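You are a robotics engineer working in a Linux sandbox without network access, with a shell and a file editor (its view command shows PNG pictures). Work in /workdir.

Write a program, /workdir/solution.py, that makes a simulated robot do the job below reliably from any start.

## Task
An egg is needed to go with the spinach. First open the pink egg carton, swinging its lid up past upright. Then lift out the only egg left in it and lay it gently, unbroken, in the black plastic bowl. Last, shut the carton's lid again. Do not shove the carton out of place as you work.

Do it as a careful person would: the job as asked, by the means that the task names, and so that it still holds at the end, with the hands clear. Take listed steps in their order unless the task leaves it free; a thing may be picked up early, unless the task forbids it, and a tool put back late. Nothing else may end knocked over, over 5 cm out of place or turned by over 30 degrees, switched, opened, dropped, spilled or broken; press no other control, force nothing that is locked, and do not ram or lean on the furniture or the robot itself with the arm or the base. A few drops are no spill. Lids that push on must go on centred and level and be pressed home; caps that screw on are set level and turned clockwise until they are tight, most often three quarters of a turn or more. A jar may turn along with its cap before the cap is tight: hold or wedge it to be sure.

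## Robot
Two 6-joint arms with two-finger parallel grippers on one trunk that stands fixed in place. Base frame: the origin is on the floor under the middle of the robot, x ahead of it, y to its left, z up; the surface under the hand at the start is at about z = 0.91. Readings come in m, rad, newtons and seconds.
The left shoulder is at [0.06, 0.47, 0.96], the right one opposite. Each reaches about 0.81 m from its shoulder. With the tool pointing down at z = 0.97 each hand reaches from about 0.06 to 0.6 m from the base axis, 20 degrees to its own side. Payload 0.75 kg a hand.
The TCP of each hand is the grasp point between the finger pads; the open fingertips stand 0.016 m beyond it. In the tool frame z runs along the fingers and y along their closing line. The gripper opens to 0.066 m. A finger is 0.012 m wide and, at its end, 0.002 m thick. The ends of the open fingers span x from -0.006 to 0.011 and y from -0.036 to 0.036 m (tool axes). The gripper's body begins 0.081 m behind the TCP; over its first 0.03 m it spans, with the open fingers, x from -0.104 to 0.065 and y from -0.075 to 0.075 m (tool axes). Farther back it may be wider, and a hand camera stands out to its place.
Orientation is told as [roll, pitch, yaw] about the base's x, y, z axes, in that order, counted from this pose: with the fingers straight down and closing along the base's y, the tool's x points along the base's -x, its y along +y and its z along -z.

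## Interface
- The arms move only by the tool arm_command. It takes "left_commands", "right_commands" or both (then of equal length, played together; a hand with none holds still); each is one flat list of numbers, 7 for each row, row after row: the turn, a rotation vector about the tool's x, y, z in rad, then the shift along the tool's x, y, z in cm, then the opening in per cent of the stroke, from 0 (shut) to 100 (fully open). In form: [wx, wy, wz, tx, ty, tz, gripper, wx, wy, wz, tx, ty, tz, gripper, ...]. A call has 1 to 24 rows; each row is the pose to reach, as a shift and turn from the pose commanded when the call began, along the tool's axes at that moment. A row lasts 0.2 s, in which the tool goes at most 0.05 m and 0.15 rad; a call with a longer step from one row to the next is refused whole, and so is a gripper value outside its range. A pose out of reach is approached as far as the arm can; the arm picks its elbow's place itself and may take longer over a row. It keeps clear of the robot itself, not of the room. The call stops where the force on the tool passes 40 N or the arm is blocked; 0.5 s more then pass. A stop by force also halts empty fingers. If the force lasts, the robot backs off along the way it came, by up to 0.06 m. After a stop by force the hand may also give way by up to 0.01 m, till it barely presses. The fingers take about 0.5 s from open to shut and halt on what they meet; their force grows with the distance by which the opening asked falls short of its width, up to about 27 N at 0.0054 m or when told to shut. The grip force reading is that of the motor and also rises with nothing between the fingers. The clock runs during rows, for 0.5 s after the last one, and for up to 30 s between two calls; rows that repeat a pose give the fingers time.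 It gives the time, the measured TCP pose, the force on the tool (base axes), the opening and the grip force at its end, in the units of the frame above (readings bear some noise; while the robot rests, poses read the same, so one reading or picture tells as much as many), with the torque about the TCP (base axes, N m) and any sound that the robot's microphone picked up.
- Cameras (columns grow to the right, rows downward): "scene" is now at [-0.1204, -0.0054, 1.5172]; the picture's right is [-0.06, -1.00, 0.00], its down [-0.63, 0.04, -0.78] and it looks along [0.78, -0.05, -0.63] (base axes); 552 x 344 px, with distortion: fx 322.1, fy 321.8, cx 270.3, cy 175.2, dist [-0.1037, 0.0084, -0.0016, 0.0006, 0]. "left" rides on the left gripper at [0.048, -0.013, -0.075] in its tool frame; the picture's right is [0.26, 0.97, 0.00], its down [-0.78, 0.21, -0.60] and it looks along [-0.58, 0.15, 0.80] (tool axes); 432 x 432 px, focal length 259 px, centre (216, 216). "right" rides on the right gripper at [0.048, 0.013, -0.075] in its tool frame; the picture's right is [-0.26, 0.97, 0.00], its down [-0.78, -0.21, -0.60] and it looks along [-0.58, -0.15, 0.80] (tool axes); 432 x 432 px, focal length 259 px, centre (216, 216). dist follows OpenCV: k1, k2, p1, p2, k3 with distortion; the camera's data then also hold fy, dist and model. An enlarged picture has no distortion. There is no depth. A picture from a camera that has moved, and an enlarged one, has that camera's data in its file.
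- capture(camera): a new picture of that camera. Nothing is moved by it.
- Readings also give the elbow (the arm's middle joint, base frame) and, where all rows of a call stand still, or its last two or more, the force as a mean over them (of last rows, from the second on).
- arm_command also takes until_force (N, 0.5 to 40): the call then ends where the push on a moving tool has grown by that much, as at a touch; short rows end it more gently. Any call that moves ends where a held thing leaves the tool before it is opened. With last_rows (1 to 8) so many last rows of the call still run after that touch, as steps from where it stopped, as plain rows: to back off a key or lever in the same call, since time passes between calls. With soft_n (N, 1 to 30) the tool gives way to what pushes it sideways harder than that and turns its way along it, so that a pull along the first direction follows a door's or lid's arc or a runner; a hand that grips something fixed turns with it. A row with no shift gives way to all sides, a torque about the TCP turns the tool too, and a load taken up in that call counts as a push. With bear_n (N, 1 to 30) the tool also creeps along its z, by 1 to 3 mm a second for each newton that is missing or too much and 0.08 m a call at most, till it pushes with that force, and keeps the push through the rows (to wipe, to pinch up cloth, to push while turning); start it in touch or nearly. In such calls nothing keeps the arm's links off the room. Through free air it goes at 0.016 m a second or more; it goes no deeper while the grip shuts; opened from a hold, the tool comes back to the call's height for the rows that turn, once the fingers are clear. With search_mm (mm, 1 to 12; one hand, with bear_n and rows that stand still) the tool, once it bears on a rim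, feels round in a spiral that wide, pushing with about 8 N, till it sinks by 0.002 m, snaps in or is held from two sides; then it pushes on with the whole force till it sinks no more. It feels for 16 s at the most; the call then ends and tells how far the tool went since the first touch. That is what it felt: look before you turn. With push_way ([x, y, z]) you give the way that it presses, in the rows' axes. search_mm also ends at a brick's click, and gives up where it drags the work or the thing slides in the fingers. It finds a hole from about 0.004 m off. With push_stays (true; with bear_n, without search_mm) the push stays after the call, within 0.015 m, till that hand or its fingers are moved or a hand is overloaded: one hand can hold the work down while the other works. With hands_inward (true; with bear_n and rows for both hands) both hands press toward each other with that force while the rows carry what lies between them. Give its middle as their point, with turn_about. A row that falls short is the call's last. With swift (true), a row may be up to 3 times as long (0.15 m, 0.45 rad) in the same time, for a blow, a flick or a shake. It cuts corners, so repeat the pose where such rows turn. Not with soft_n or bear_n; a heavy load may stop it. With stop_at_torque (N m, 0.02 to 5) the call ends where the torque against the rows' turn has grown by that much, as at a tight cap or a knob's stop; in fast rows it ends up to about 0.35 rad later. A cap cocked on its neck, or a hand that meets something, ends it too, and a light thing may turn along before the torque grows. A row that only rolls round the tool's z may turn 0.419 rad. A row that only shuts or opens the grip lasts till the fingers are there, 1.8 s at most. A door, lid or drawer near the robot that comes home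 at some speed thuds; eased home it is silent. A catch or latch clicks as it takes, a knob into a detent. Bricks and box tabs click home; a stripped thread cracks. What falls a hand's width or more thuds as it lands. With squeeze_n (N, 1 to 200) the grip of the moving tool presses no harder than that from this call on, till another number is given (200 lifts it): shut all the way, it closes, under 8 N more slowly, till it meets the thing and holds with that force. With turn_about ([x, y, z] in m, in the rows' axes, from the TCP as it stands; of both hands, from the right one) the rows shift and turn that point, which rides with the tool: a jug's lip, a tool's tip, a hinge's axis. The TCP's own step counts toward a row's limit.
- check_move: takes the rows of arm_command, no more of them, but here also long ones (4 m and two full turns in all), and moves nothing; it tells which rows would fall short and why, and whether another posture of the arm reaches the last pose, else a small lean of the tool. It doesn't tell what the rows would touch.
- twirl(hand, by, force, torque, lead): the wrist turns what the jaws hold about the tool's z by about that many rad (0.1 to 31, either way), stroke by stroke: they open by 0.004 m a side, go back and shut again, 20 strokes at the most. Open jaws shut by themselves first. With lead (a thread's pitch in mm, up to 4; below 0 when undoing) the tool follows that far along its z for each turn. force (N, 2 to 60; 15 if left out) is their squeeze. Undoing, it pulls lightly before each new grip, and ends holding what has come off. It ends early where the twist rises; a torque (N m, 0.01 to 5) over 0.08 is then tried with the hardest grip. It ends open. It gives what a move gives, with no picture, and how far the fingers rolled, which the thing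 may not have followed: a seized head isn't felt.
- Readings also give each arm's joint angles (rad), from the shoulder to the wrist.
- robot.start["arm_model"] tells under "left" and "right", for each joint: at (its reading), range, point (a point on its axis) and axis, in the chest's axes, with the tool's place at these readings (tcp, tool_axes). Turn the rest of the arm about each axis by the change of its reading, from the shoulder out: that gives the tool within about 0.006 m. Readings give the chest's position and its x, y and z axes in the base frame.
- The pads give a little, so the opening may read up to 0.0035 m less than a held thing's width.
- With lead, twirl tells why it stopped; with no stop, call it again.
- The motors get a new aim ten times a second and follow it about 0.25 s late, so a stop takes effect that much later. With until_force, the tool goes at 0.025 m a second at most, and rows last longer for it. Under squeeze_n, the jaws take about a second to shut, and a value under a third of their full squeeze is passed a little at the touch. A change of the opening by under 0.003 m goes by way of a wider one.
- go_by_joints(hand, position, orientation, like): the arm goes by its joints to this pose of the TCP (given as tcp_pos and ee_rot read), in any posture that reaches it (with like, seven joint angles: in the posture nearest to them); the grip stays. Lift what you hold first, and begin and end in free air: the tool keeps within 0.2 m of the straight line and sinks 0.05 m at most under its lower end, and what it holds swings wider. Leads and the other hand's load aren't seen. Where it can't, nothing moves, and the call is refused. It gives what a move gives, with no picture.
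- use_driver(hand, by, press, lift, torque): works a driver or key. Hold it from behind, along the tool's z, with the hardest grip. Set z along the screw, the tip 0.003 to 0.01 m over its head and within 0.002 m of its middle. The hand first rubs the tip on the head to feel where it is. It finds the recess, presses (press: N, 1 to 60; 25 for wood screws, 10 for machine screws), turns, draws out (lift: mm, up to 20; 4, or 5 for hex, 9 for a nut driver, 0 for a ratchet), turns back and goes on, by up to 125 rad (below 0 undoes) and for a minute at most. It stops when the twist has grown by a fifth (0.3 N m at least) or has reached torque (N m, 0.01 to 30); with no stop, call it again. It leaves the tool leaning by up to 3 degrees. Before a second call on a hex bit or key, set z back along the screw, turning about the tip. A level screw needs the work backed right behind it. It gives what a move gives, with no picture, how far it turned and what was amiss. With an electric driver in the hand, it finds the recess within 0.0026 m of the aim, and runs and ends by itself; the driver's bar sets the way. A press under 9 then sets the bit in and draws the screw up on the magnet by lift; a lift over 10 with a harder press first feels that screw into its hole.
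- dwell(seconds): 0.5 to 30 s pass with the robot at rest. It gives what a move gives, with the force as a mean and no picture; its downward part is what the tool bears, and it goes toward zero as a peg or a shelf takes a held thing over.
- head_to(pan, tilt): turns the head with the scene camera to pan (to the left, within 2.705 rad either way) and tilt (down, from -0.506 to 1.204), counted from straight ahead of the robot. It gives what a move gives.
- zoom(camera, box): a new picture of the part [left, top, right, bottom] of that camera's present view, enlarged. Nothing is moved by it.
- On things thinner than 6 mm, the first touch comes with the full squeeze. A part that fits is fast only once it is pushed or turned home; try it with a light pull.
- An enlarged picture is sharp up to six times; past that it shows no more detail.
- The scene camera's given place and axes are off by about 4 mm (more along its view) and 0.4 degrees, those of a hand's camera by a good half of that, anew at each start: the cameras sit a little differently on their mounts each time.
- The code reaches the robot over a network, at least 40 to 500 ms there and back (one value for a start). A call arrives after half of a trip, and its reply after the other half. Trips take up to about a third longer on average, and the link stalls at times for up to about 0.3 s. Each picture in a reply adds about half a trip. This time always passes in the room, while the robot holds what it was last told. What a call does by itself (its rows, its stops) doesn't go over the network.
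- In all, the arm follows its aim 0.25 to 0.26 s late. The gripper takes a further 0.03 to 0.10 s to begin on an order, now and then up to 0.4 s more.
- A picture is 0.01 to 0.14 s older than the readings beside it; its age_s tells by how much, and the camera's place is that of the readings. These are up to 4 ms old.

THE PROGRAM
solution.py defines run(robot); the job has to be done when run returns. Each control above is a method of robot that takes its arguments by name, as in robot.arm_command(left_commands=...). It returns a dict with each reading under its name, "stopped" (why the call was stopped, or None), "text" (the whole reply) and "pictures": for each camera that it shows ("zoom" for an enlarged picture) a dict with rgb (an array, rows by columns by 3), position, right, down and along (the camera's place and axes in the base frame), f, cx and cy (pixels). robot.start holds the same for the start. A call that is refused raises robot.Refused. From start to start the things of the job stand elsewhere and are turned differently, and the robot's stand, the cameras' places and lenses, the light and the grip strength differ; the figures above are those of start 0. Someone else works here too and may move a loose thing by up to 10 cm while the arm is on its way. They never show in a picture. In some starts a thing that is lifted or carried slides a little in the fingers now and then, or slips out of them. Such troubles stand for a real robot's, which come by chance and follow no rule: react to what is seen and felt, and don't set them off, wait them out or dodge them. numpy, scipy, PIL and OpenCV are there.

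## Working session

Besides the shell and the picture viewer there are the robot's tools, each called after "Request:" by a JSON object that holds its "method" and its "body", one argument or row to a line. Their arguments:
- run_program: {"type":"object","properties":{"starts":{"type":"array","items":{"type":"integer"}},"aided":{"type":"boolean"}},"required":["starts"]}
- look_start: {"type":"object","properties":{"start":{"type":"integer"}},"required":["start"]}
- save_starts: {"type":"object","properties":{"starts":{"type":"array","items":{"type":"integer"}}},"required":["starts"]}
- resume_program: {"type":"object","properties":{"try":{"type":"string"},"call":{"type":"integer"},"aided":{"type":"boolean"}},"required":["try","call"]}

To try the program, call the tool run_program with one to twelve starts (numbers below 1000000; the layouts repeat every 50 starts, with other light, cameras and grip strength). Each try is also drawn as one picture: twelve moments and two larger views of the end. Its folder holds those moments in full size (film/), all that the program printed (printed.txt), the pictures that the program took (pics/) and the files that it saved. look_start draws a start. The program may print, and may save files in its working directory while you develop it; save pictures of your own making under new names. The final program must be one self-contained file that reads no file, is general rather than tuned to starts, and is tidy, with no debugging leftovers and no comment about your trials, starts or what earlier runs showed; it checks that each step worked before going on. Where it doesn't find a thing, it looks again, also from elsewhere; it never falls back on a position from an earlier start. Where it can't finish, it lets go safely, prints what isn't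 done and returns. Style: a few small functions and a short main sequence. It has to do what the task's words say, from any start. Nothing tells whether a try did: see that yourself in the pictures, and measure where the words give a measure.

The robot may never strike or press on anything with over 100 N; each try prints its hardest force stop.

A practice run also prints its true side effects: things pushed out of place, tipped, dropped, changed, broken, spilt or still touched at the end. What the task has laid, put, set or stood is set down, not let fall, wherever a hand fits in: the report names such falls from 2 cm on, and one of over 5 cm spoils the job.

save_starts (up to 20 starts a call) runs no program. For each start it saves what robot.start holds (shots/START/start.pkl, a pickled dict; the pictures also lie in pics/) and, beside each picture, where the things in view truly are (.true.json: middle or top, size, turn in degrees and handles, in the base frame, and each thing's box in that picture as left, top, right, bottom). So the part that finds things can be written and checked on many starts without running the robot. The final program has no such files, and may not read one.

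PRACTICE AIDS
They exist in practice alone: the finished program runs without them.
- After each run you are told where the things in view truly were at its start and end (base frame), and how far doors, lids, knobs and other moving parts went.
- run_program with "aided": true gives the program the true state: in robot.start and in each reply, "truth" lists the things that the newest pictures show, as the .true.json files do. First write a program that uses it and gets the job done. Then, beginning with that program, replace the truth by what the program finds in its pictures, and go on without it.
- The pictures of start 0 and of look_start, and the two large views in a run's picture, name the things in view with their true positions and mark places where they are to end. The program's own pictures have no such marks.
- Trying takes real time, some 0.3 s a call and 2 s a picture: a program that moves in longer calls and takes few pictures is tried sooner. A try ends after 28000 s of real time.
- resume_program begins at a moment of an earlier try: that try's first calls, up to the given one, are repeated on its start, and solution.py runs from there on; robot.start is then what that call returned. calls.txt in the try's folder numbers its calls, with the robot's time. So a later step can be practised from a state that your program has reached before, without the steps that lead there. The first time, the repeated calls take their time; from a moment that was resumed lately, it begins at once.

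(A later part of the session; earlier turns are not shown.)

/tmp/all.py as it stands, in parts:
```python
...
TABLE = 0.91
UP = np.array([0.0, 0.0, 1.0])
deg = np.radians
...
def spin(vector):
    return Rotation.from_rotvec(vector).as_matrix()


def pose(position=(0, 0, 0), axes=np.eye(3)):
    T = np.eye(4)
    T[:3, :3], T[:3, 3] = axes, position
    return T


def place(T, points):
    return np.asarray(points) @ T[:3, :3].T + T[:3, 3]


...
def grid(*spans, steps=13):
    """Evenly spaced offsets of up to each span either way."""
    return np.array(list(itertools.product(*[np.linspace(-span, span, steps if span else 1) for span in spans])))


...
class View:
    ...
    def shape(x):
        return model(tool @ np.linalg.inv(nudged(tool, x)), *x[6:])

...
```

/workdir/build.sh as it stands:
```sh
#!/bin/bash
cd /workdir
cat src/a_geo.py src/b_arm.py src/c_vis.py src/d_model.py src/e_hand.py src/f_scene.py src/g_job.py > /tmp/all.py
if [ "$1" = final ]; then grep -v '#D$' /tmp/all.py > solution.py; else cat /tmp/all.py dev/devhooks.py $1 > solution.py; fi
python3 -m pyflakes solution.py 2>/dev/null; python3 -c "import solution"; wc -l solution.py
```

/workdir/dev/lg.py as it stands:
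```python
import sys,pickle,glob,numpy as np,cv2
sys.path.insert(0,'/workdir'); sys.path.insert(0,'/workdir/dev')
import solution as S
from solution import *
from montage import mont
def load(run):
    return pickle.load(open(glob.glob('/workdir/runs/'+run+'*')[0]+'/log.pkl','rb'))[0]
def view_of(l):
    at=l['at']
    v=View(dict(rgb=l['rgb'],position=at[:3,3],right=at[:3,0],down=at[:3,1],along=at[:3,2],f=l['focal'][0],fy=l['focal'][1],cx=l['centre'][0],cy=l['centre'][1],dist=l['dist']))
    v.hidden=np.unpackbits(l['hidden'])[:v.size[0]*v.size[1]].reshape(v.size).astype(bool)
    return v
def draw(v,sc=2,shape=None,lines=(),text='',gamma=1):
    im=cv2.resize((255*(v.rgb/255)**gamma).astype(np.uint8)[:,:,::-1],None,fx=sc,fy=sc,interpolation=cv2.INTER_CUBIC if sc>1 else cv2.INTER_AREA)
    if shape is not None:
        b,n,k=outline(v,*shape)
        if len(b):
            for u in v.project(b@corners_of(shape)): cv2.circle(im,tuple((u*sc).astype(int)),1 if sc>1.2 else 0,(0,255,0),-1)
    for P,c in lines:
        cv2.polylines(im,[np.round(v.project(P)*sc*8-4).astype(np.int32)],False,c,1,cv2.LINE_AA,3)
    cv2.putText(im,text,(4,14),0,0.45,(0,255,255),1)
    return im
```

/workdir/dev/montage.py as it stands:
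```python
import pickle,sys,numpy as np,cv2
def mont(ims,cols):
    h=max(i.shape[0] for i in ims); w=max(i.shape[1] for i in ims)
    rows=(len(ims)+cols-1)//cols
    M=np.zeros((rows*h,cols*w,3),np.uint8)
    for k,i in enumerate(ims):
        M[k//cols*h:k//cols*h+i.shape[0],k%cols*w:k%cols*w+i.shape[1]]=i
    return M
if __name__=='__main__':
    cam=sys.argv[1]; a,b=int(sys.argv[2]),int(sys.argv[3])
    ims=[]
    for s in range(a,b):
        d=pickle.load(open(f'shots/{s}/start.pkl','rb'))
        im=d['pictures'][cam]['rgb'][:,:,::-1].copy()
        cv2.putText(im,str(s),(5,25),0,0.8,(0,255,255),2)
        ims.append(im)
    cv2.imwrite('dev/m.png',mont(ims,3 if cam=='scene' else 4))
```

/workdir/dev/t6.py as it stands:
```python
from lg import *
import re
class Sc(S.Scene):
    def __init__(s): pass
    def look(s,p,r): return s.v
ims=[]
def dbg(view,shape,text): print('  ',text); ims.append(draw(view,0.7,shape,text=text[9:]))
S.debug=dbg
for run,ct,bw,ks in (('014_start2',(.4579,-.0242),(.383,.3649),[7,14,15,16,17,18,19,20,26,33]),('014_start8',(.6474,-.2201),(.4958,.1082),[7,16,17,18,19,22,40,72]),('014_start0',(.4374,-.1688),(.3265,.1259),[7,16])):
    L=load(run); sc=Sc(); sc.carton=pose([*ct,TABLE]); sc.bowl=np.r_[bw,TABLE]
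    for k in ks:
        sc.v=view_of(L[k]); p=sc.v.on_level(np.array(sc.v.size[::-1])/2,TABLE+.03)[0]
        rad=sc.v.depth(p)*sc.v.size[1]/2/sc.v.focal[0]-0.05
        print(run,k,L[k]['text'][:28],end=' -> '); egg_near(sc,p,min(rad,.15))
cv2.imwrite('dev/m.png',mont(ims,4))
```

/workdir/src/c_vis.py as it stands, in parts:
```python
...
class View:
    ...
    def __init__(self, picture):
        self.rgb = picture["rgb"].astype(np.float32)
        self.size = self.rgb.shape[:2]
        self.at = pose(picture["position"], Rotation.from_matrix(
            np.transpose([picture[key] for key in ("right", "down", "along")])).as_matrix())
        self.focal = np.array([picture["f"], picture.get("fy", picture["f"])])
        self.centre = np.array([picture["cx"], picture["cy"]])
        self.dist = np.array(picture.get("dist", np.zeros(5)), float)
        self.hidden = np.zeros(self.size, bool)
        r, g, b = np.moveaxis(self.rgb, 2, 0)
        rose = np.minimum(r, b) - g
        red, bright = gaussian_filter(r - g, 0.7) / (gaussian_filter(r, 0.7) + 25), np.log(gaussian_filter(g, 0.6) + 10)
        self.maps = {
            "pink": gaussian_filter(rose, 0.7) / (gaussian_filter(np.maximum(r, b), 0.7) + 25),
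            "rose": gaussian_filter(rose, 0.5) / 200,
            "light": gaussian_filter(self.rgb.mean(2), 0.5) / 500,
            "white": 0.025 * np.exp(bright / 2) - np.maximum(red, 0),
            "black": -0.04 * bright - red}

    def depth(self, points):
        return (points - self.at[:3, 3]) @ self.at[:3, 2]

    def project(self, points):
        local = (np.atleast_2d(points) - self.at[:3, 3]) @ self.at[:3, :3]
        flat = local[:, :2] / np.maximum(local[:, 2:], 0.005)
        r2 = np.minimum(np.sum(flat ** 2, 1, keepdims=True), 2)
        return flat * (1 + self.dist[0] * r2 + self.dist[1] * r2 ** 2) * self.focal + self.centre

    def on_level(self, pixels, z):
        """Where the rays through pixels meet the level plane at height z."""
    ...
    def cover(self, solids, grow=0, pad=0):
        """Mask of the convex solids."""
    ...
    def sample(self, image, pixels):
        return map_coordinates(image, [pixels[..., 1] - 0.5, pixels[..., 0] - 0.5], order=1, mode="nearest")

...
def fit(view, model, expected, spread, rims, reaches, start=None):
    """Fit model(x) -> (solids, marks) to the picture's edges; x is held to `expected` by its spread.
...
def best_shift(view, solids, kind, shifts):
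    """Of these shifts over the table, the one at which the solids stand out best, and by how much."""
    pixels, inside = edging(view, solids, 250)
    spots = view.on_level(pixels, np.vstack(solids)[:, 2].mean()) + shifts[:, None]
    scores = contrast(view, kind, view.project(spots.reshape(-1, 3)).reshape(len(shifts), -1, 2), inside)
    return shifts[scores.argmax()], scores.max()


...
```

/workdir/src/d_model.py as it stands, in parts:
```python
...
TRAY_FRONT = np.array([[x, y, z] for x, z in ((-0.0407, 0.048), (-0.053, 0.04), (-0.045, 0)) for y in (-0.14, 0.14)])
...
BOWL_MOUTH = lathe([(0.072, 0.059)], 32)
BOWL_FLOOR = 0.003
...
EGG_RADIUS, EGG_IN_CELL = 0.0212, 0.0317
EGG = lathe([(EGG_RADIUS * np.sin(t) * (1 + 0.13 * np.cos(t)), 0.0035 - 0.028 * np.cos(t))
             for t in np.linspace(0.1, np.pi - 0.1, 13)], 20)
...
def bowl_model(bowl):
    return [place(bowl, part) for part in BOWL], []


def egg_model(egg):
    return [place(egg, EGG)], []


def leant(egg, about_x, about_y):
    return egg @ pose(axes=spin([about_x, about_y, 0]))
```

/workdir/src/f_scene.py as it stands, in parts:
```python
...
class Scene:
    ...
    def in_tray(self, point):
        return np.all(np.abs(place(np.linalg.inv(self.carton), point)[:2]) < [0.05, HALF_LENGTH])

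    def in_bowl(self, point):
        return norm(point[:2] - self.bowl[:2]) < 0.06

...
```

View /workdir/dev/m.png

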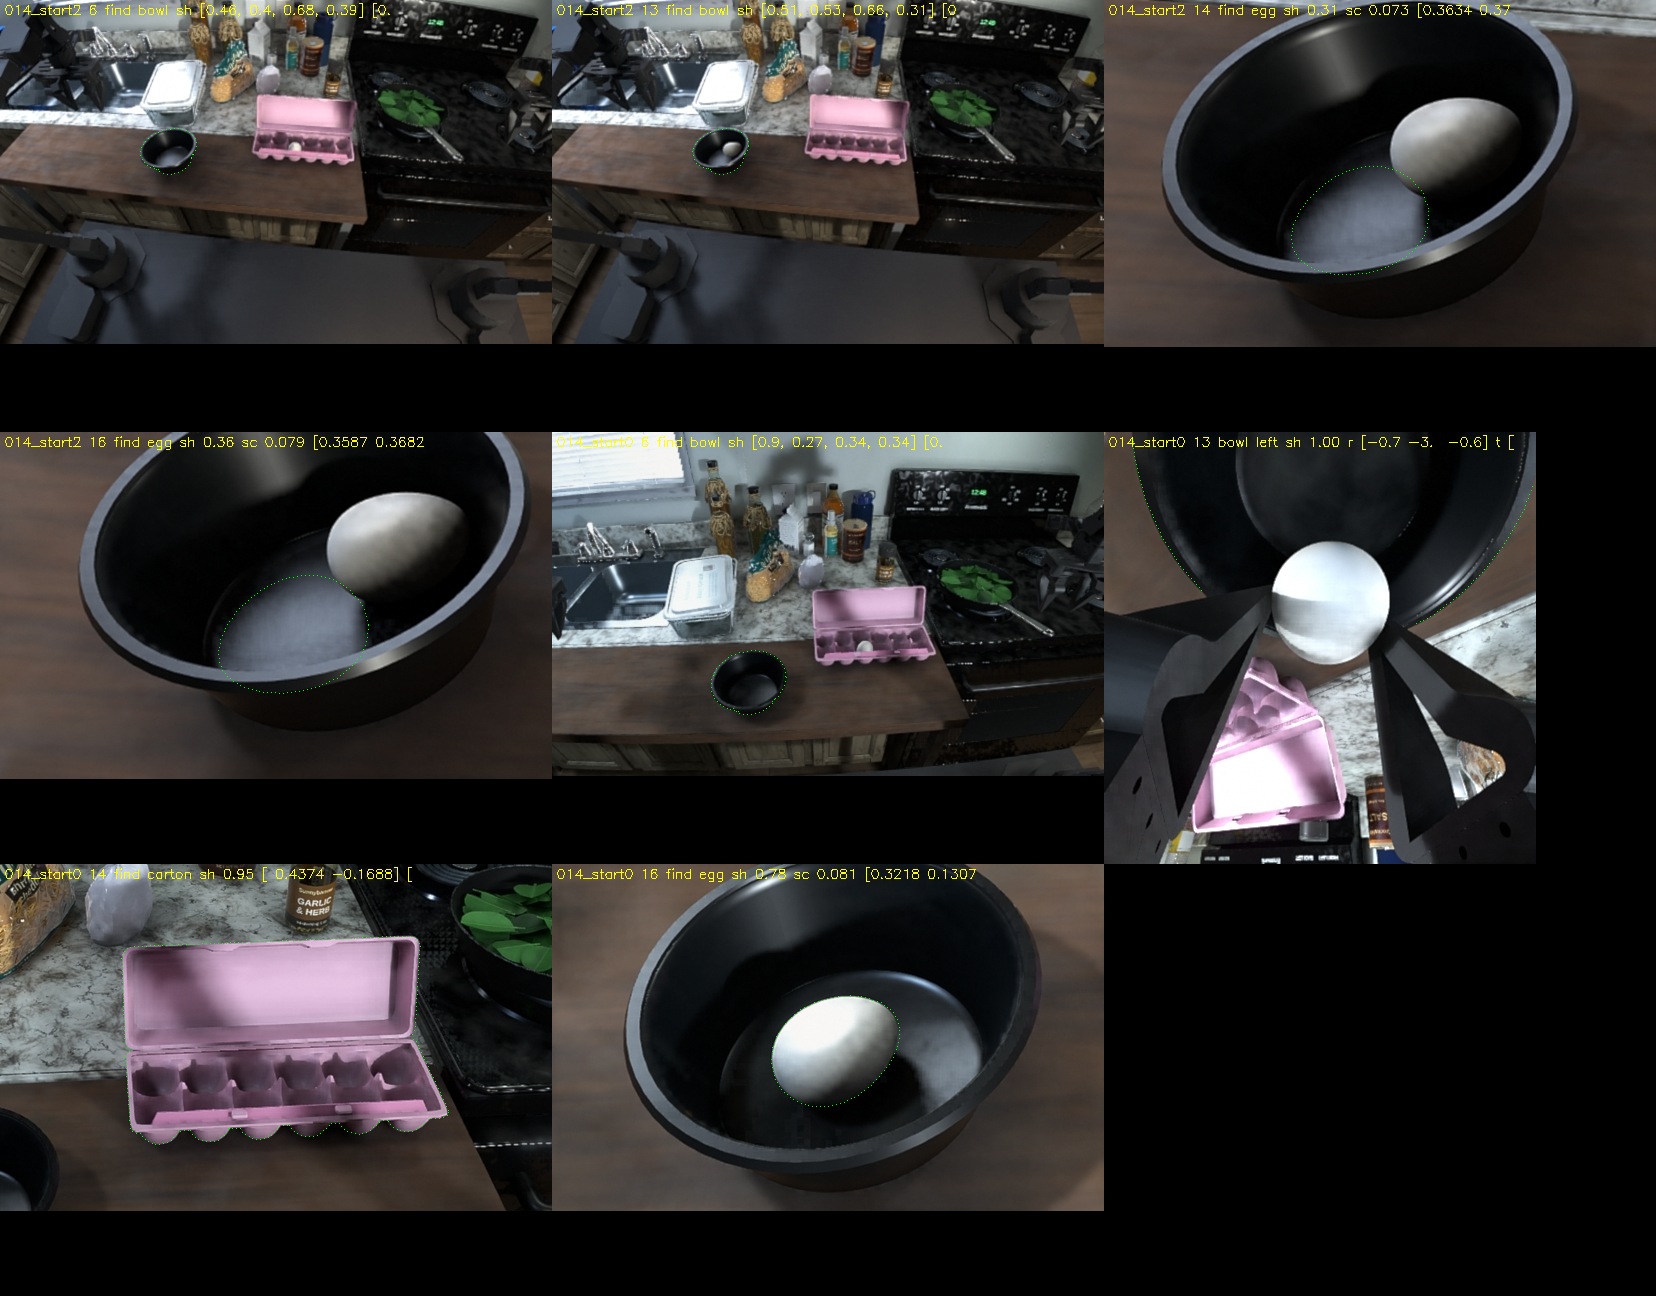

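```bash
cd /workdir && python3 dev/t6.py
```

```text
014_start2 7 find egg sh 1.10 sc 0.106 [0 ->    find egg sh 1.10 sc 0.121 [0.432  0.0011 0.9417] [-0.01  0.    1.  ]
014_start2 14 find egg sh 0.31 sc 0.073 [0 ->    find egg sh 0.12 sc 0.052 [0.3434 0.351  0.9344] [1.   0.04 0.01]
014_start2 15 find egg sh 0.28 sc 0.034 [  ->    find egg sh 0.28 sc 0.036 [0.5238 0.132  0.9314] [-0.76 -0.66  0.  ]
014_start2 16 find egg sh 0.36 sc 0.079 [0 ->    find egg sh 0.46 sc 0.057 [0.4067 0.3497 0.9343] [ 0.72 -0.69 -0.05]
014_start2 17 find egg sh 0.23 sc 0.055 [  ->    find egg sh 0.22 sc 0.048 [ 0.5418 -0.1973  0.931 ] [-0.81  0.58  0.  ]
014_start2 18 find egg sh 0.25 sc 0.059 [0 ->    find egg sh 0.26 sc 0.056 [0.5239 0.1464 0.9313] [ 0.99 -0.16  0.06]
014_start2 19 find egg sh 0.21 sc 0.049 [  ->    find egg sh 0.21 sc 0.045 [ 0.2442 -0.2677  0.9311] [-0.72  0.69  0.  ]
014_start2 20 find egg sh 0.35 sc 0.076 [0 ->    find egg sh 0.46 sc 0.062 [0.4073 0.3492 0.9341] [ 0.7  -0.71 -0.04]
014_start2 26 find egg sh 0.36 sc 0.090 [0 ->    find egg sh 0.63 sc 0.057 [0.4055 0.346  0.9342] [ 0.64 -0.77 -0.01]
014_start2 33 find egg sh 0.50 sc 0.035 [0 ->    find egg sh 0.30 sc 0.035 [ 0.495  -0.1142  0.9418] [-1.    0.04 -0.  ]
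014_start8 7 find egg sh 1.10 sc 0.108 [  ->    find egg sh 1.10 sc 0.112 [ 0.6211 -0.1964  0.9417] [ 0. -0.  1.]
014_start8 16 find egg sh 0.33 sc 0.073 [0 ->    find egg sh 0.72 sc 0.074 [0.4876 0.1107 0.9347] [ 0.95 -0.26  0.14]
014_start8 17 find egg sh 0.44 sc 0.038 [  ->    find egg sh 0.38 sc 0.049 [ 0.6747 -0.114   0.9415] [-0.02 -0.    1.  ]
014_start8 18 find egg sh 0.30 sc 0.073 [0 ->    find egg sh 0.71 sc 0.074 [0.4875 0.1107 0.9347] [ 0.95 -0.26  0.15]
014_start8 19 find egg sh 0.23 sc 0.046 [  ->    find egg sh 0.19 sc 0.054 [ 0.7098 -0.3988  0.9311] [ 1.    0.03 -0.01]
014_start8 22 find egg sh 0.38 sc 0.070 [0 ->    find egg sh 0.71 sc 0.079 [0.4871 0.1106 0.9348] [ 0.95 -0.26  0.14]
014_start8 40 find egg sh 0.58 sc 0.070 [0 ->    find egg sh 0.68 sc 0.087 [0.4865 0.1103 0.9347] [ 0.96 -0.27  0.12]
014_start8 72 find egg sh 0.61 sc 0.073 [0 ->    find egg sh 0.69 sc 0.070 [0.4873 0.1106 0.934 ] [ 0.93 -0.33  0.15]
014_start0 7 find egg sh 1.10 sc 0.094 [  ->    find egg sh 1.10 sc 0.113 [ 0.4114 -0.1439  0.9418] [-0. -0.  1.]
014_start0 16 find egg sh 0.78 sc 0.081 [0 ->    find egg sh 0.84 sc 0.093 [0.3217 0.1307 0.9337] [ 0.64 -0.74 -0.21]
```

```bash
cd /workdir && cat > dev/t6.py <<'E'
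from lg import *
import re
ims=[]
def small(l,sc):
    l=dict(l); h,w=l['rgb'].shape[:2]; hid=np.unpackbits(l['hidden'])[:h*w].reshape(h,w)
    l['rgb']=cv2.resize(l['rgb'],None,fx=sc,fy=sc,interpolation=cv2.INTER_AREA); l['focal']=l['focal']*sc; l['centre']=l['centre']*sc
    l['hidden']=np.packbits(cv2.resize(hid,l['rgb'].shape[1::-1],interpolation=cv2.INTER_NEAREST)); return l
def egg_near(scene, view, point, radius):
    point = np.r_[point[:2], TABLE + 0.03]
    view.hidden |= view.cover([place(scene.carton, TRAY_FRONT)], grow=2)
    view.hidden |= view.cover(bowl_model(pose(scene.bowl))[0]) & ~view.cover([BOWL_MOUTH + scene.bowl])
    size = EGG_RADIUS * view.focal[0] / view.depth(point)
    blobs = gaussian_filter(view.maps["white"], 0.5 * size) - gaussian_filter(view.maps["white"], 1.2 * size)
    spots = point + grid(radius, radius, 0, steps=71)
    sc = view.sample(blobs * ~view.hidden, view.project(spots)); spot = spots[sc.argmax()]; score=sc.max()
    height = EGG_IN_CELL if scene.in_tray(spot) else EGG_RADIUS + BOWL_FLOOR * scene.in_bowl(spot)
    expected = np.r_[view.on_level(view.project(spot), TABLE + height)[0], 0, 0]
    def fit_from(axes):
        x, _, share = fit(view, lambda x: egg_model(leant(pose(x[:3], axes), *x[3:])), expected,
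                          [0.01, 0.01, 0.002, 0.2, 0.1], ("white",) * 2, [12, 8, 6, 4, 3, 2, 2])
        return share + 0.1 * axes[2, 2], leant(pose(x[:3], axes), *x[3:])
    lying = [spin(turn * UP) @ spin([0, np.pi / 2, 0]) for turn in deg(np.arange(0, 360, 45))]
    share, egg = max(map(fit_from, lying + [np.eye(3)] * int(scene.in_tray(spot))), key=lambda found: found[0])
    text=f"sh {share:.2f} sc {score:.3f} {egg[:3, 3].round(4)} {egg[:3, 2].round(2)}"; print(text)
    ims.append(draw(view,400/view.size[1],egg_model(egg),text=text))
class Sc(S.Scene):
    def __init__(s): pass
for run,ct,bw,ks in (('014_start2',(.4579,-.0242),(.383,.3649),[7,14,15,16,17,18,19,20,26,33]),('014_start8',(.6474,-.2201),(.4958,.1082),[7,16,17,18,19,22,40,72]),('014_start0',(.4374,-.1688),(.3265,.1259),[7,16])):
    L=load(run); sc=Sc(); sc.carton=pose([*ct,TABLE]); sc.bowl=np.r_[bw,TABLE]
    for k in ks:
        v=view_of(L[k]); p=v.on_level(np.array(v.size[::-1])/2,TABLE+.03)[0]
        rad=v.depth(p)*v.size[1]/2/v.focal[0]
        print(run,k,L[k]['text'][:28],end=' -> '); egg_near(sc,view_of(small(L[k],rad/.2)),p,min(rad-.05,.15))
cv2.imwrite('dev/m.png',mont(ims,4))
E
python3 dev/t6.py
```

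```text
014_start2 7 find egg sh 1.10 sc 0.106 [0 -> sh 1.00 sc 0.145 [0.4342 0.001  0.9411] [ 1.    0.01 -0.02]
014_start2 14 find egg sh 0.31 sc 0.073 [0 -> sh 0.35 sc 0.091 [0.4184 0.3544 0.9341] [-0.99  0.17  0.01]
014_start2 15 find egg sh 0.28 sc 0.034 [  -> sh 0.28 sc 0.054 [ 0.5182 -0.1773  0.9308] [-0.71  0.71  0.01]
014_start2 16 find egg sh 0.36 sc 0.079 [0 -> sh 0.34 sc 0.095 [0.4153 0.3558 0.9341] [ 0.75 -0.66  0.02]
014_start2 17 find egg sh 0.23 sc 0.055 [  -> sh 0.30 sc 0.082 [ 0.5298 -0.1927  0.931 ] [-1.    0.04  0.01]
014_start2 18 find egg sh 0.25 sc 0.059 [0 -> sh 0.38 sc 0.079 [0.5238 0.1442 0.9312] [ 1.   -0.05  0.04]
014_start2 19 find egg sh 0.21 sc 0.049 [  -> sh 0.18 sc 0.047 [ 0.19   -0.231   0.9313] [-0.02 -1.    0.  ]
014_start2 20 find egg sh 0.35 sc 0.076 [0 -> sh 0.33 sc 0.092 [0.4131 0.3535 0.9339] [ 1.   -0.06 -0.  ]
014_start2 26 find egg sh 0.36 sc 0.090 [0 -> sh 0.32 sc 0.090 [0.4121 0.3538 0.934 ] [ 0.73 -0.69 -0.  ]
014_start2 33 find egg sh 0.50 sc 0.035 [0 -> sh 0.31 sc 0.082 [ 0.53   -0.1899  0.9311] [-1.    0.01  0.01]
014_start8 7 find egg sh 1.10 sc 0.108 [  -> sh 0.75 sc 0.126 [ 0.6303 -0.1997  0.9407] [-1.    0.04  0.  ]
014_start8 16 find egg sh 0.33 sc 0.073 [0 -> sh 0.60 sc 0.117 [0.4951 0.1082 0.9337] [-0.79  0.61 -0.01]
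014_start8 17 find egg sh 0.44 sc 0.038 [  -> sh 0.43 sc 0.050 [ 0.7114 -0.07    0.9311] [ 1.    0.01 -0.01]
014_start8 18 find egg sh 0.30 sc 0.073 [0 -> sh 0.65 sc 0.117 [0.4899 0.1105 0.9339] [ 0.98 -0.2   0.03]
014_start8 19 find egg sh 0.23 sc 0.046 [  -> sh 0.23 sc 0.063 [ 0.7101 -0.3887  0.9308] [ 0.73  0.69 -0.  ]
014_start8 22 find egg sh 0.38 sc 0.070 [0 -> sh 0.61 sc 0.118 [0.4897 0.1105 0.9338] [ 0.98 -0.21  0.03]
014_start8 40 find egg sh 0.58 sc 0.070 [0 -> sh 0.67 sc 0.118 [0.4889 0.1101 0.9338] [ 0.98 -0.21  0.04]
014_start8 72 find egg sh 0.61 sc 0.073 [0 -> sh 0.71 sc 0.119 [0.489  0.1102 0.9338] [ 0.97 -0.22  0.04]
014_start0 7 find egg sh 1.10 sc 0.094 [  -> sh 1.10 sc 0.149 [ 0.4126 -0.1442  0.9411] [-0.02  0.01  1.  ]
014_start0 16 find egg sh 0.78 sc 0.081 [0 -> sh 0.73 sc 0.128 [0.3222 0.1304 0.9339] [ 0.23 -0.97  0.05]
```

View /workdir/dev/m.png

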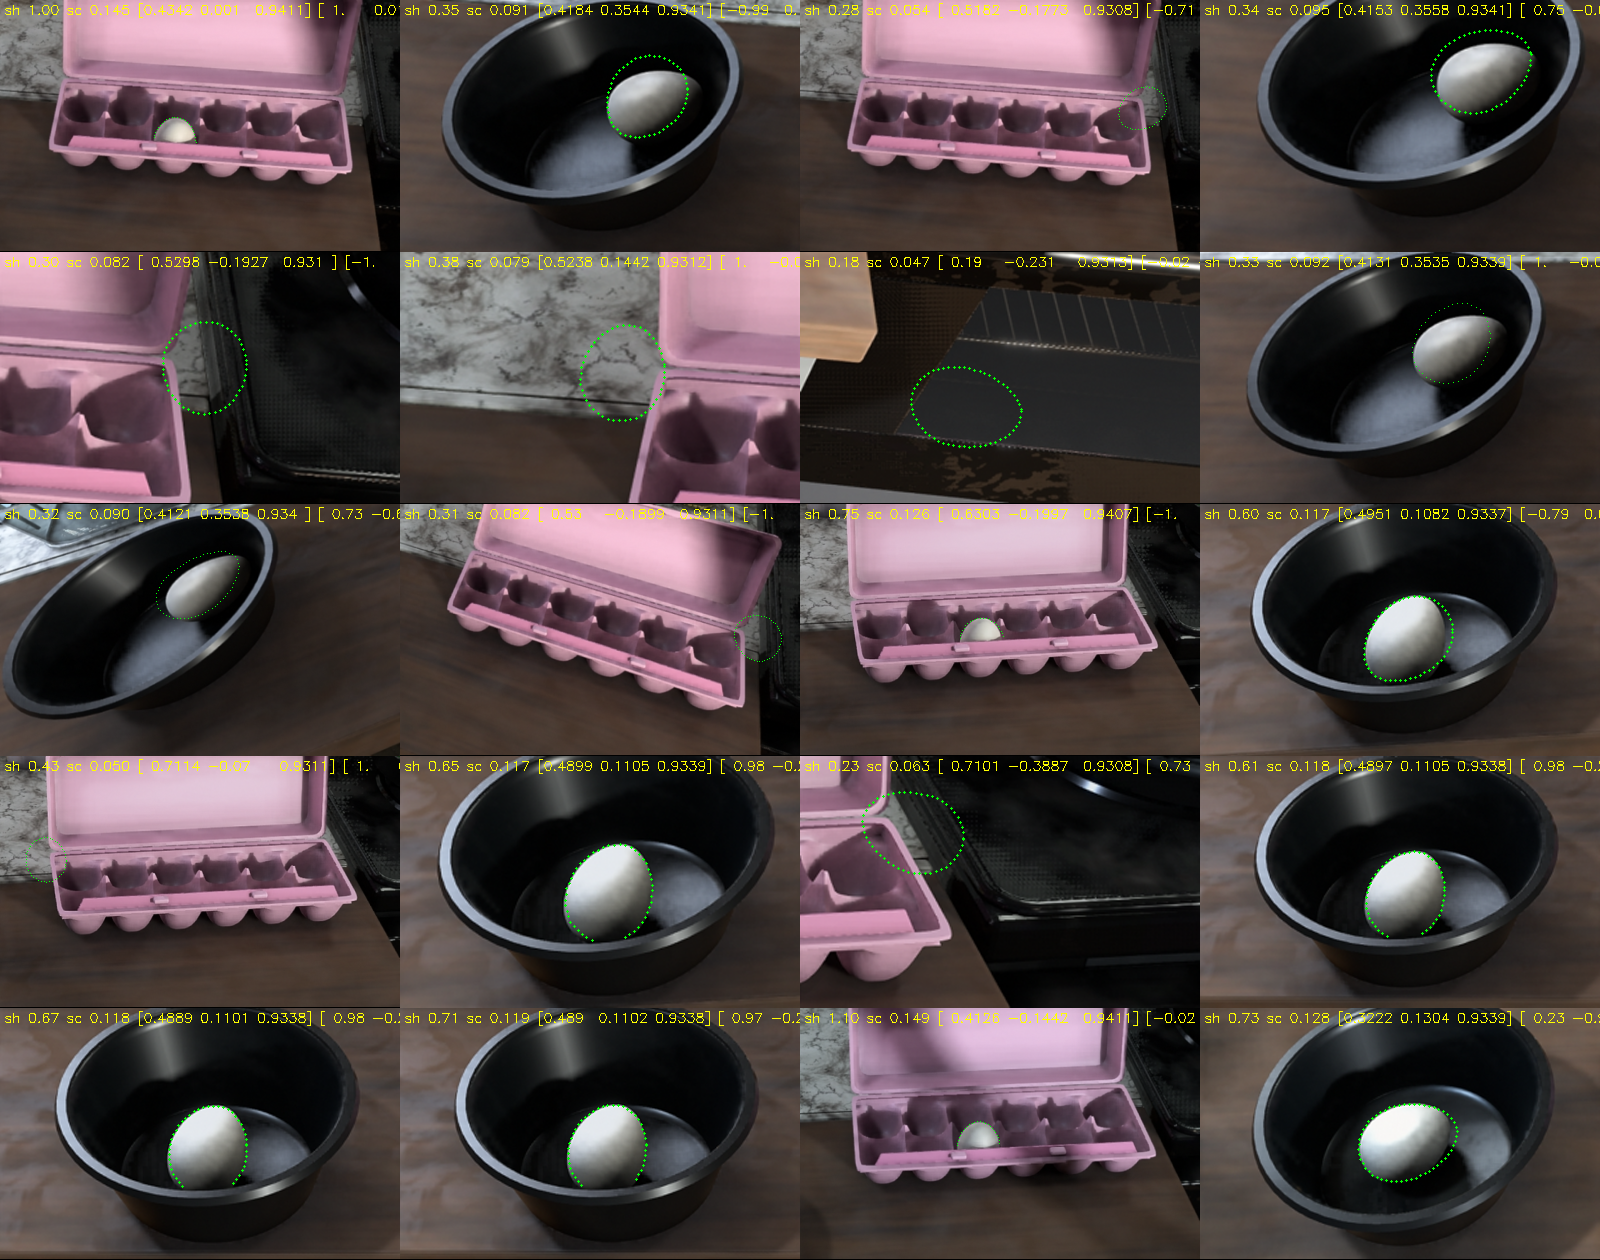

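```bash
cd /workdir && sed -i 's|"white": 0.025 \* np.exp(bright / 2) - np.maximum(red, 0),|"white": 0.09 * bright - np.maximum(red, 0),|' src/c_vis.py && ./build.sh && sed -i 's/\[12, 8, 6, 4, 3, 2, 2\]/[8, 6, 4, 3, 2, 2]/' dev/t6.py && python3 dev/t6.py; echo; sed -i 's|rad/.2))|min(1,rad/.14)))|' dev/t6.py;  python3 dev/t6.py
```

```text
1072 solution.py
014_start2 7 find egg sh 1.10 sc 0.106 [0 -> sh 1.00 sc 0.126 [0.4373 0.0011 0.9411] [-1.   -0.02 -0.01]
014_start2 14 find egg sh 0.31 sc 0.073 [0 -> sh 0.64 sc 0.089 [0.3517 0.372  0.9342] [ 0.73 -0.69  0.02]
014_start2 15 find egg sh 0.28 sc 0.034 [  -> sh 0.23 sc 0.052 [ 0.5195 -0.1761  0.9309] [-0.01  1.   -0.  ]
014_start2 16 find egg sh 0.36 sc 0.079 [0 -> sh 0.50 sc 0.090 [0.3572 0.3681 0.9343] [-0.68  0.73  0.01]
014_start2 17 find egg sh 0.23 sc 0.055 [  -> sh 0.30 sc 0.082 [ 0.5346 -0.188   0.9313] [-0.04  1.   -0.02]
014_start2 18 find egg sh 0.25 sc 0.059 [0 -> sh 0.36 sc 0.076 [0.531  0.1462 0.9314] [ 0.7   0.71 -0.01]
014_start2 19 find egg sh 0.21 sc 0.049 [  -> sh 0.16 sc 0.050 [ 0.1899 -0.2265  0.9313] [-0.02  1.   -0.01]
014_start2 20 find egg sh 0.35 sc 0.076 [0 -> sh 0.54 sc 0.090 [0.3584 0.3679 0.9344] [-0.63  0.78  0.02]
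014_start2 26 find egg sh 0.36 sc 0.090 [0 -> sh 0.44 sc 0.082 [0.3517 0.3683 0.9342] [ 0.68 -0.73 -0.  ]
014_start2 33 find egg sh 0.50 sc 0.035 [0 -> sh 0.25 sc 0.081 [ 0.5342 -0.1886  0.9313] [-0.69  0.72  0.01]
014_start8 7 find egg sh 1.10 sc 0.108 [  -> sh 0.63 sc 0.112 [ 0.6332 -0.2014  0.9409] [ 0.71 -0.7  -0.  ]
014_start8 16 find egg sh 0.33 sc 0.073 [0 -> sh 0.43 sc 0.097 [0.4989 0.1135 0.9341] [-0.06  1.   -0.02]
014_start8 17 find egg sh 0.44 sc 0.038 [  -> sh 0.38 sc 0.045 [ 0.7111 -0.0703  0.9311] [ 1.   -0.01 -0.02]
014_start8 18 find egg sh 0.30 sc 0.073 [0 -> sh 0.40 sc 0.096 [0.4952 0.1088 0.9338] [-0.8   0.6  -0.01]
014_start8 19 find egg sh 0.23 sc 0.046 [  -> sh 0.19 sc 0.067 [ 0.7142 -0.3924  0.9311] [ 1.   -0.02 -0.  ]
014_start8 22 find egg sh 0.38 sc 0.070 [0 -> sh 0.45 sc 0.097 [0.4906 0.1104 0.9339] [ 0.98 -0.17  0.02]
014_start8 40 find egg sh 0.58 sc 0.070 [0 -> sh 0.43 sc 0.098 [0.4905 0.1097 0.9338] [ 0.99 -0.13  0.  ]
014_start8 72 find egg sh 0.61 sc 0.073 [0 -> sh 0.40 sc 0.098 [0.4907 0.1095 0.9338] [ 0.99 -0.12  0.  ]
014_start0 7 find egg sh 1.10 sc 0.094 [  -> sh 0.34 sc 0.132 [ 0.4276 -0.147   0.9415] [ 0.   -0.04  1.  ]
014_start0 16 find egg sh 0.78 sc 0.081 [0 -> sh 0.56 sc 0.102 [0.3242 0.1277 0.9339] [-0.6   0.8   0.05]

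014_start2 7 find egg sh 1.10 sc 0.106 [0 -> sh 1.00 sc 0.126 [0.4371 0.0011 0.9411] [-1. -0. -0.]
014_start2 14 find egg sh 0.31 sc 0.073 [0 -> sh 0.47 sc 0.089 [0.3568 0.3678 0.9344] [-0.6   0.8   0.03]
014_start2 15 find egg sh 0.28 sc 0.034 [  -> sh 0.23 sc 0.052 [ 0.5204 -0.1767  0.9309] [-0.01  1.    0.  ]
014_start2 16 find egg sh 0.36 sc 0.079 [0 -> sh 0.43 sc 0.091 [0.3532 0.3698 0.9342] [ 0.6  -0.8  -0.03]
014_start2 17 find egg sh 0.23 sc 0.055 [  -> sh 0.19 sc 0.082 [ 0.5338 -0.1883  0.9313] [-0.05  1.   -0.01]
014_start2 18 find egg sh 0.25 sc 0.059 [0 -> sh 0.28 sc 0.076 [0.5265 0.1418 0.9313] [-0.84  0.54 -0.06]
014_start2 19 find egg sh 0.21 sc 0.049 [  -> sh 0.18 sc 0.050 [ 0.1888 -0.226   0.9311] [ 0.69  0.72 -0.01]
014_start2 20 find egg sh 0.35 sc 0.076 [0 -> sh 0.45 sc 0.090 [0.3584 0.3676 0.9345] [-0.6   0.8   0.04]
014_start2 26 find egg sh 0.36 sc 0.090 [0 -> sh 0.31 sc 0.082 [0.3484 0.3697 0.934 ] [ 1.    0.   -0.01]
014_start2 33 find egg sh 0.50 sc 0.035 [0 -> sh 0.35 sc 0.081 [ 0.5305 -0.1898  0.9312] [-1.    0.02 -0.01]
014_start8 7 find egg sh 1.10 sc 0.108 [  -> sh 0.58 sc 0.112 [ 0.6321 -0.2041  0.9409] [-0.68 -0.73  0.02]
014_start8 16 find egg sh 0.33 sc 0.073 [0 -> sh 0.36 sc 0.097 [0.4973 0.1118 0.9341] [-0.97  0.26 -0.  ]
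014_start8 17 find egg sh 0.44 sc 0.038 [  -> sh 0.41 sc 0.045 [ 0.7106 -0.0682  0.9311] [0.73 0.69 0.01]
014_start8 18 find egg sh 0.30 sc 0.073 [0 -> sh 0.37 sc 0.097 [0.4971 0.1118 0.9342] [-0.97  0.26 -0.01]
014_start8 19 find egg sh 0.23 sc 0.046 [  -> sh 0.21 sc 0.067 [ 0.715  -0.3915  0.9311] [ 1.   -0.09  0.01]
014_start8 22 find egg sh 0.38 sc 0.070 [0 -> sh 0.37 sc 0.097 [0.4974 0.1133 0.9342] [-0.72  0.69 -0.01]
014_start8 40 find egg sh 0.58 sc 0.070 [0 -> sh 0.33 sc 0.098 [0.4955 0.1107 0.9341] [-0.98  0.18  0.01]
014_start8 72 find egg sh 0.61 sc 0.073 [0 -> sh 0.34 sc 0.098 [0.4957 0.1106 0.9341] [-0.99  0.15 -0.01]
014_start0 7 find egg sh 1.10 sc 0.094 [  -> sh 0.36 sc 0.131 [ 0.4292 -0.1472  0.9416] [ 0.   -0.02  1.  ]
014_start0 16 find egg sh 0.78 sc 0.081 [0 -> sh 0.32 sc 0.102 [0.3301 0.135  0.9344] [-1.    0.05 -0.03]
```

```bash
cd /workdir && python3 - <<'E'
s=open('dev/t6.py').read()
a=s.index("    size = EGG_RADIUS"); b=s.index("    height = EGG_IN")
s=s[:a]+"""    r,g,b=np.moveaxis(view.rgb,2,0); red=gaussian_filter(r - g, 0.7) / (gaussian_filter(r, 0.7) + 25)
    view.maps['white']=eval(sys.argv[1])
    shift, score = best_shift(view, [EGG + point], "white", grid(radius, radius, 0, steps=71)); spot=point+shift
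"""+s[b:]
s=s.replace("min(1,rad/.14)","min(1,rad/float(sys.argv[2]))").replace("[8, 6, 4, 3, 2, 2]","eval(sys.argv[3])")
s=s.replace("print(text)","print(text[:16],end=' | ')").replace("print(run,k,L[k]['text'][:28],end=' -> ')","print(k,end=' ')")
open('dev/t6.py','w').write(s+"print()\n")
E
python3 dev/t6.py "gaussian_filter(g,.6)/500-np.maximum(red,0)" 0.1 "[8,6,4,3,2,2]"
python3 dev/t6.py "gaussian_filter(g,.6)/500-np.maximum(red,0)" 0.2 "[6,4,3,2,2]"
python3 dev/t6.py "gaussian_filter(g,.6)/500-np.abs(red)" 0.2 "[6,4,3,2,2]"
python3 dev/t6.py "gaussian_filter(g,.6)/400-np.maximum(red,0)" 0.2 "[4,4,3,2,2]"
```

```text
7 sh 1.10 sc 0.155 | 14 sh 0.33 sc 0.071 | 15 sh 0.34 sc 0.047 | 16 sh 0.43 sc 0.087 | 17 sh 0.20 sc 0.053 | 18 sh 0.29 sc 0.063 | 19 sh 0.21 sc 0.045 | 20 sh 0.54 sc 0.088 | 26 sh 0.57 sc 0.083 | 33 sh 0.32 sc 0.050 | 7 sh 1.10 sc 0.144 | 16 sh 0.71 sc 0.118 | 17 sh 0.23 sc 0.066 | 18 sh 0.71 sc 0.118 | 19 sh 0.20 sc 0.061 | 22 sh 0.71 sc 0.128 | 40 sh 0.75 sc 0.140 | 72 sh 0.77 sc 0.115 | 7 sh 1.10 sc 0.143 | 16 sh 0.79 sc 0.144 | 
7 sh 1.10 sc 0.155 | 14 sh 0.54 sc 0.067 | 15 sh 0.34 sc 0.047 | 16 sh 0.57 sc 0.074 | 17 sh 0.30 sc 0.056 | 18 sh 0.46 sc 0.074 | 19 sh 0.30 sc 0.047 | 20 sh 0.53 sc 0.066 | 26 sh 0.55 sc 0.069 | 33 sh 0.32 sc 0.050 | 7 sh 1.10 sc 0.144 | 16 sh 0.69 sc 0.105 | 17 sh 0.23 sc 0.066 | 18 sh 0.71 sc 0.127 | 19 sh 0.25 sc 0.057 | 22 sh 0.70 sc 0.130 | 40 sh 0.68 sc 0.126 | 72 sh 0.72 sc 0.120 | 7 sh 1.10 sc 0.143 | 16 sh 0.67 sc 0.141 | 
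7 sh 1.10 sc 0.155 | 14 sh 0.56 sc 0.076 | 15 sh 0.34 sc 0.047 | 16 sh 0.51 sc 0.083 | 17 sh 0.26 sc 0.060 | 18 sh 0.46 sc 0.073 | 19 sh 0.30 sc 0.046 | 20 sh 0.58 sc 0.077 | 26 sh 0.59 sc 0.077 | 33 sh 0.32 sc 0.050 | 7 sh 1.10 sc 0.144 | 16 sh 0.82 sc 0.122 | 17 sh 0.23 sc 0.066 | 18 sh 0.78 sc 0.143 | 19 sh 0.23 sc 0.056 | 22 sh 0.73 sc 0.145 | 40 sh 0.80 sc 0.139 | 72 sh 0.85 sc 0.131 | 7 sh 1.10 sc 0.140 | 16 sh 0.65 sc 0.156 | 
7 sh 1.10 sc 0.177 | 14 sh 0.56 sc 0.085 | 15 sh 0.34 sc 0.055 | 16 sh 0.45 sc 0.093 | 17 sh 0.44 sc 0.062 | 18 sh 0.48 sc 0.079 | 19 sh 0.35 sc 0.049 | 20 sh 0.56 sc 0.083 | 26 sh 0.53 sc 0.087 | 33 sh 0.30 sc 0.059 | 7 sh 1.10 sc 0.163 | 16 sh 0.69 sc 0.132 | 17 sh 0.23 sc 0.077 | 18 sh 0.67 sc 0.159 | 19 sh 0.24 sc 0.063 | 22 sh 0.68 sc 0.163 | 40 sh 0.70 sc 0.158 | 72 sh 0.75 sc 0.150 | 7 sh 1.10 sc 0.162 | 16 sh 0.69 sc 0.176 | 
```

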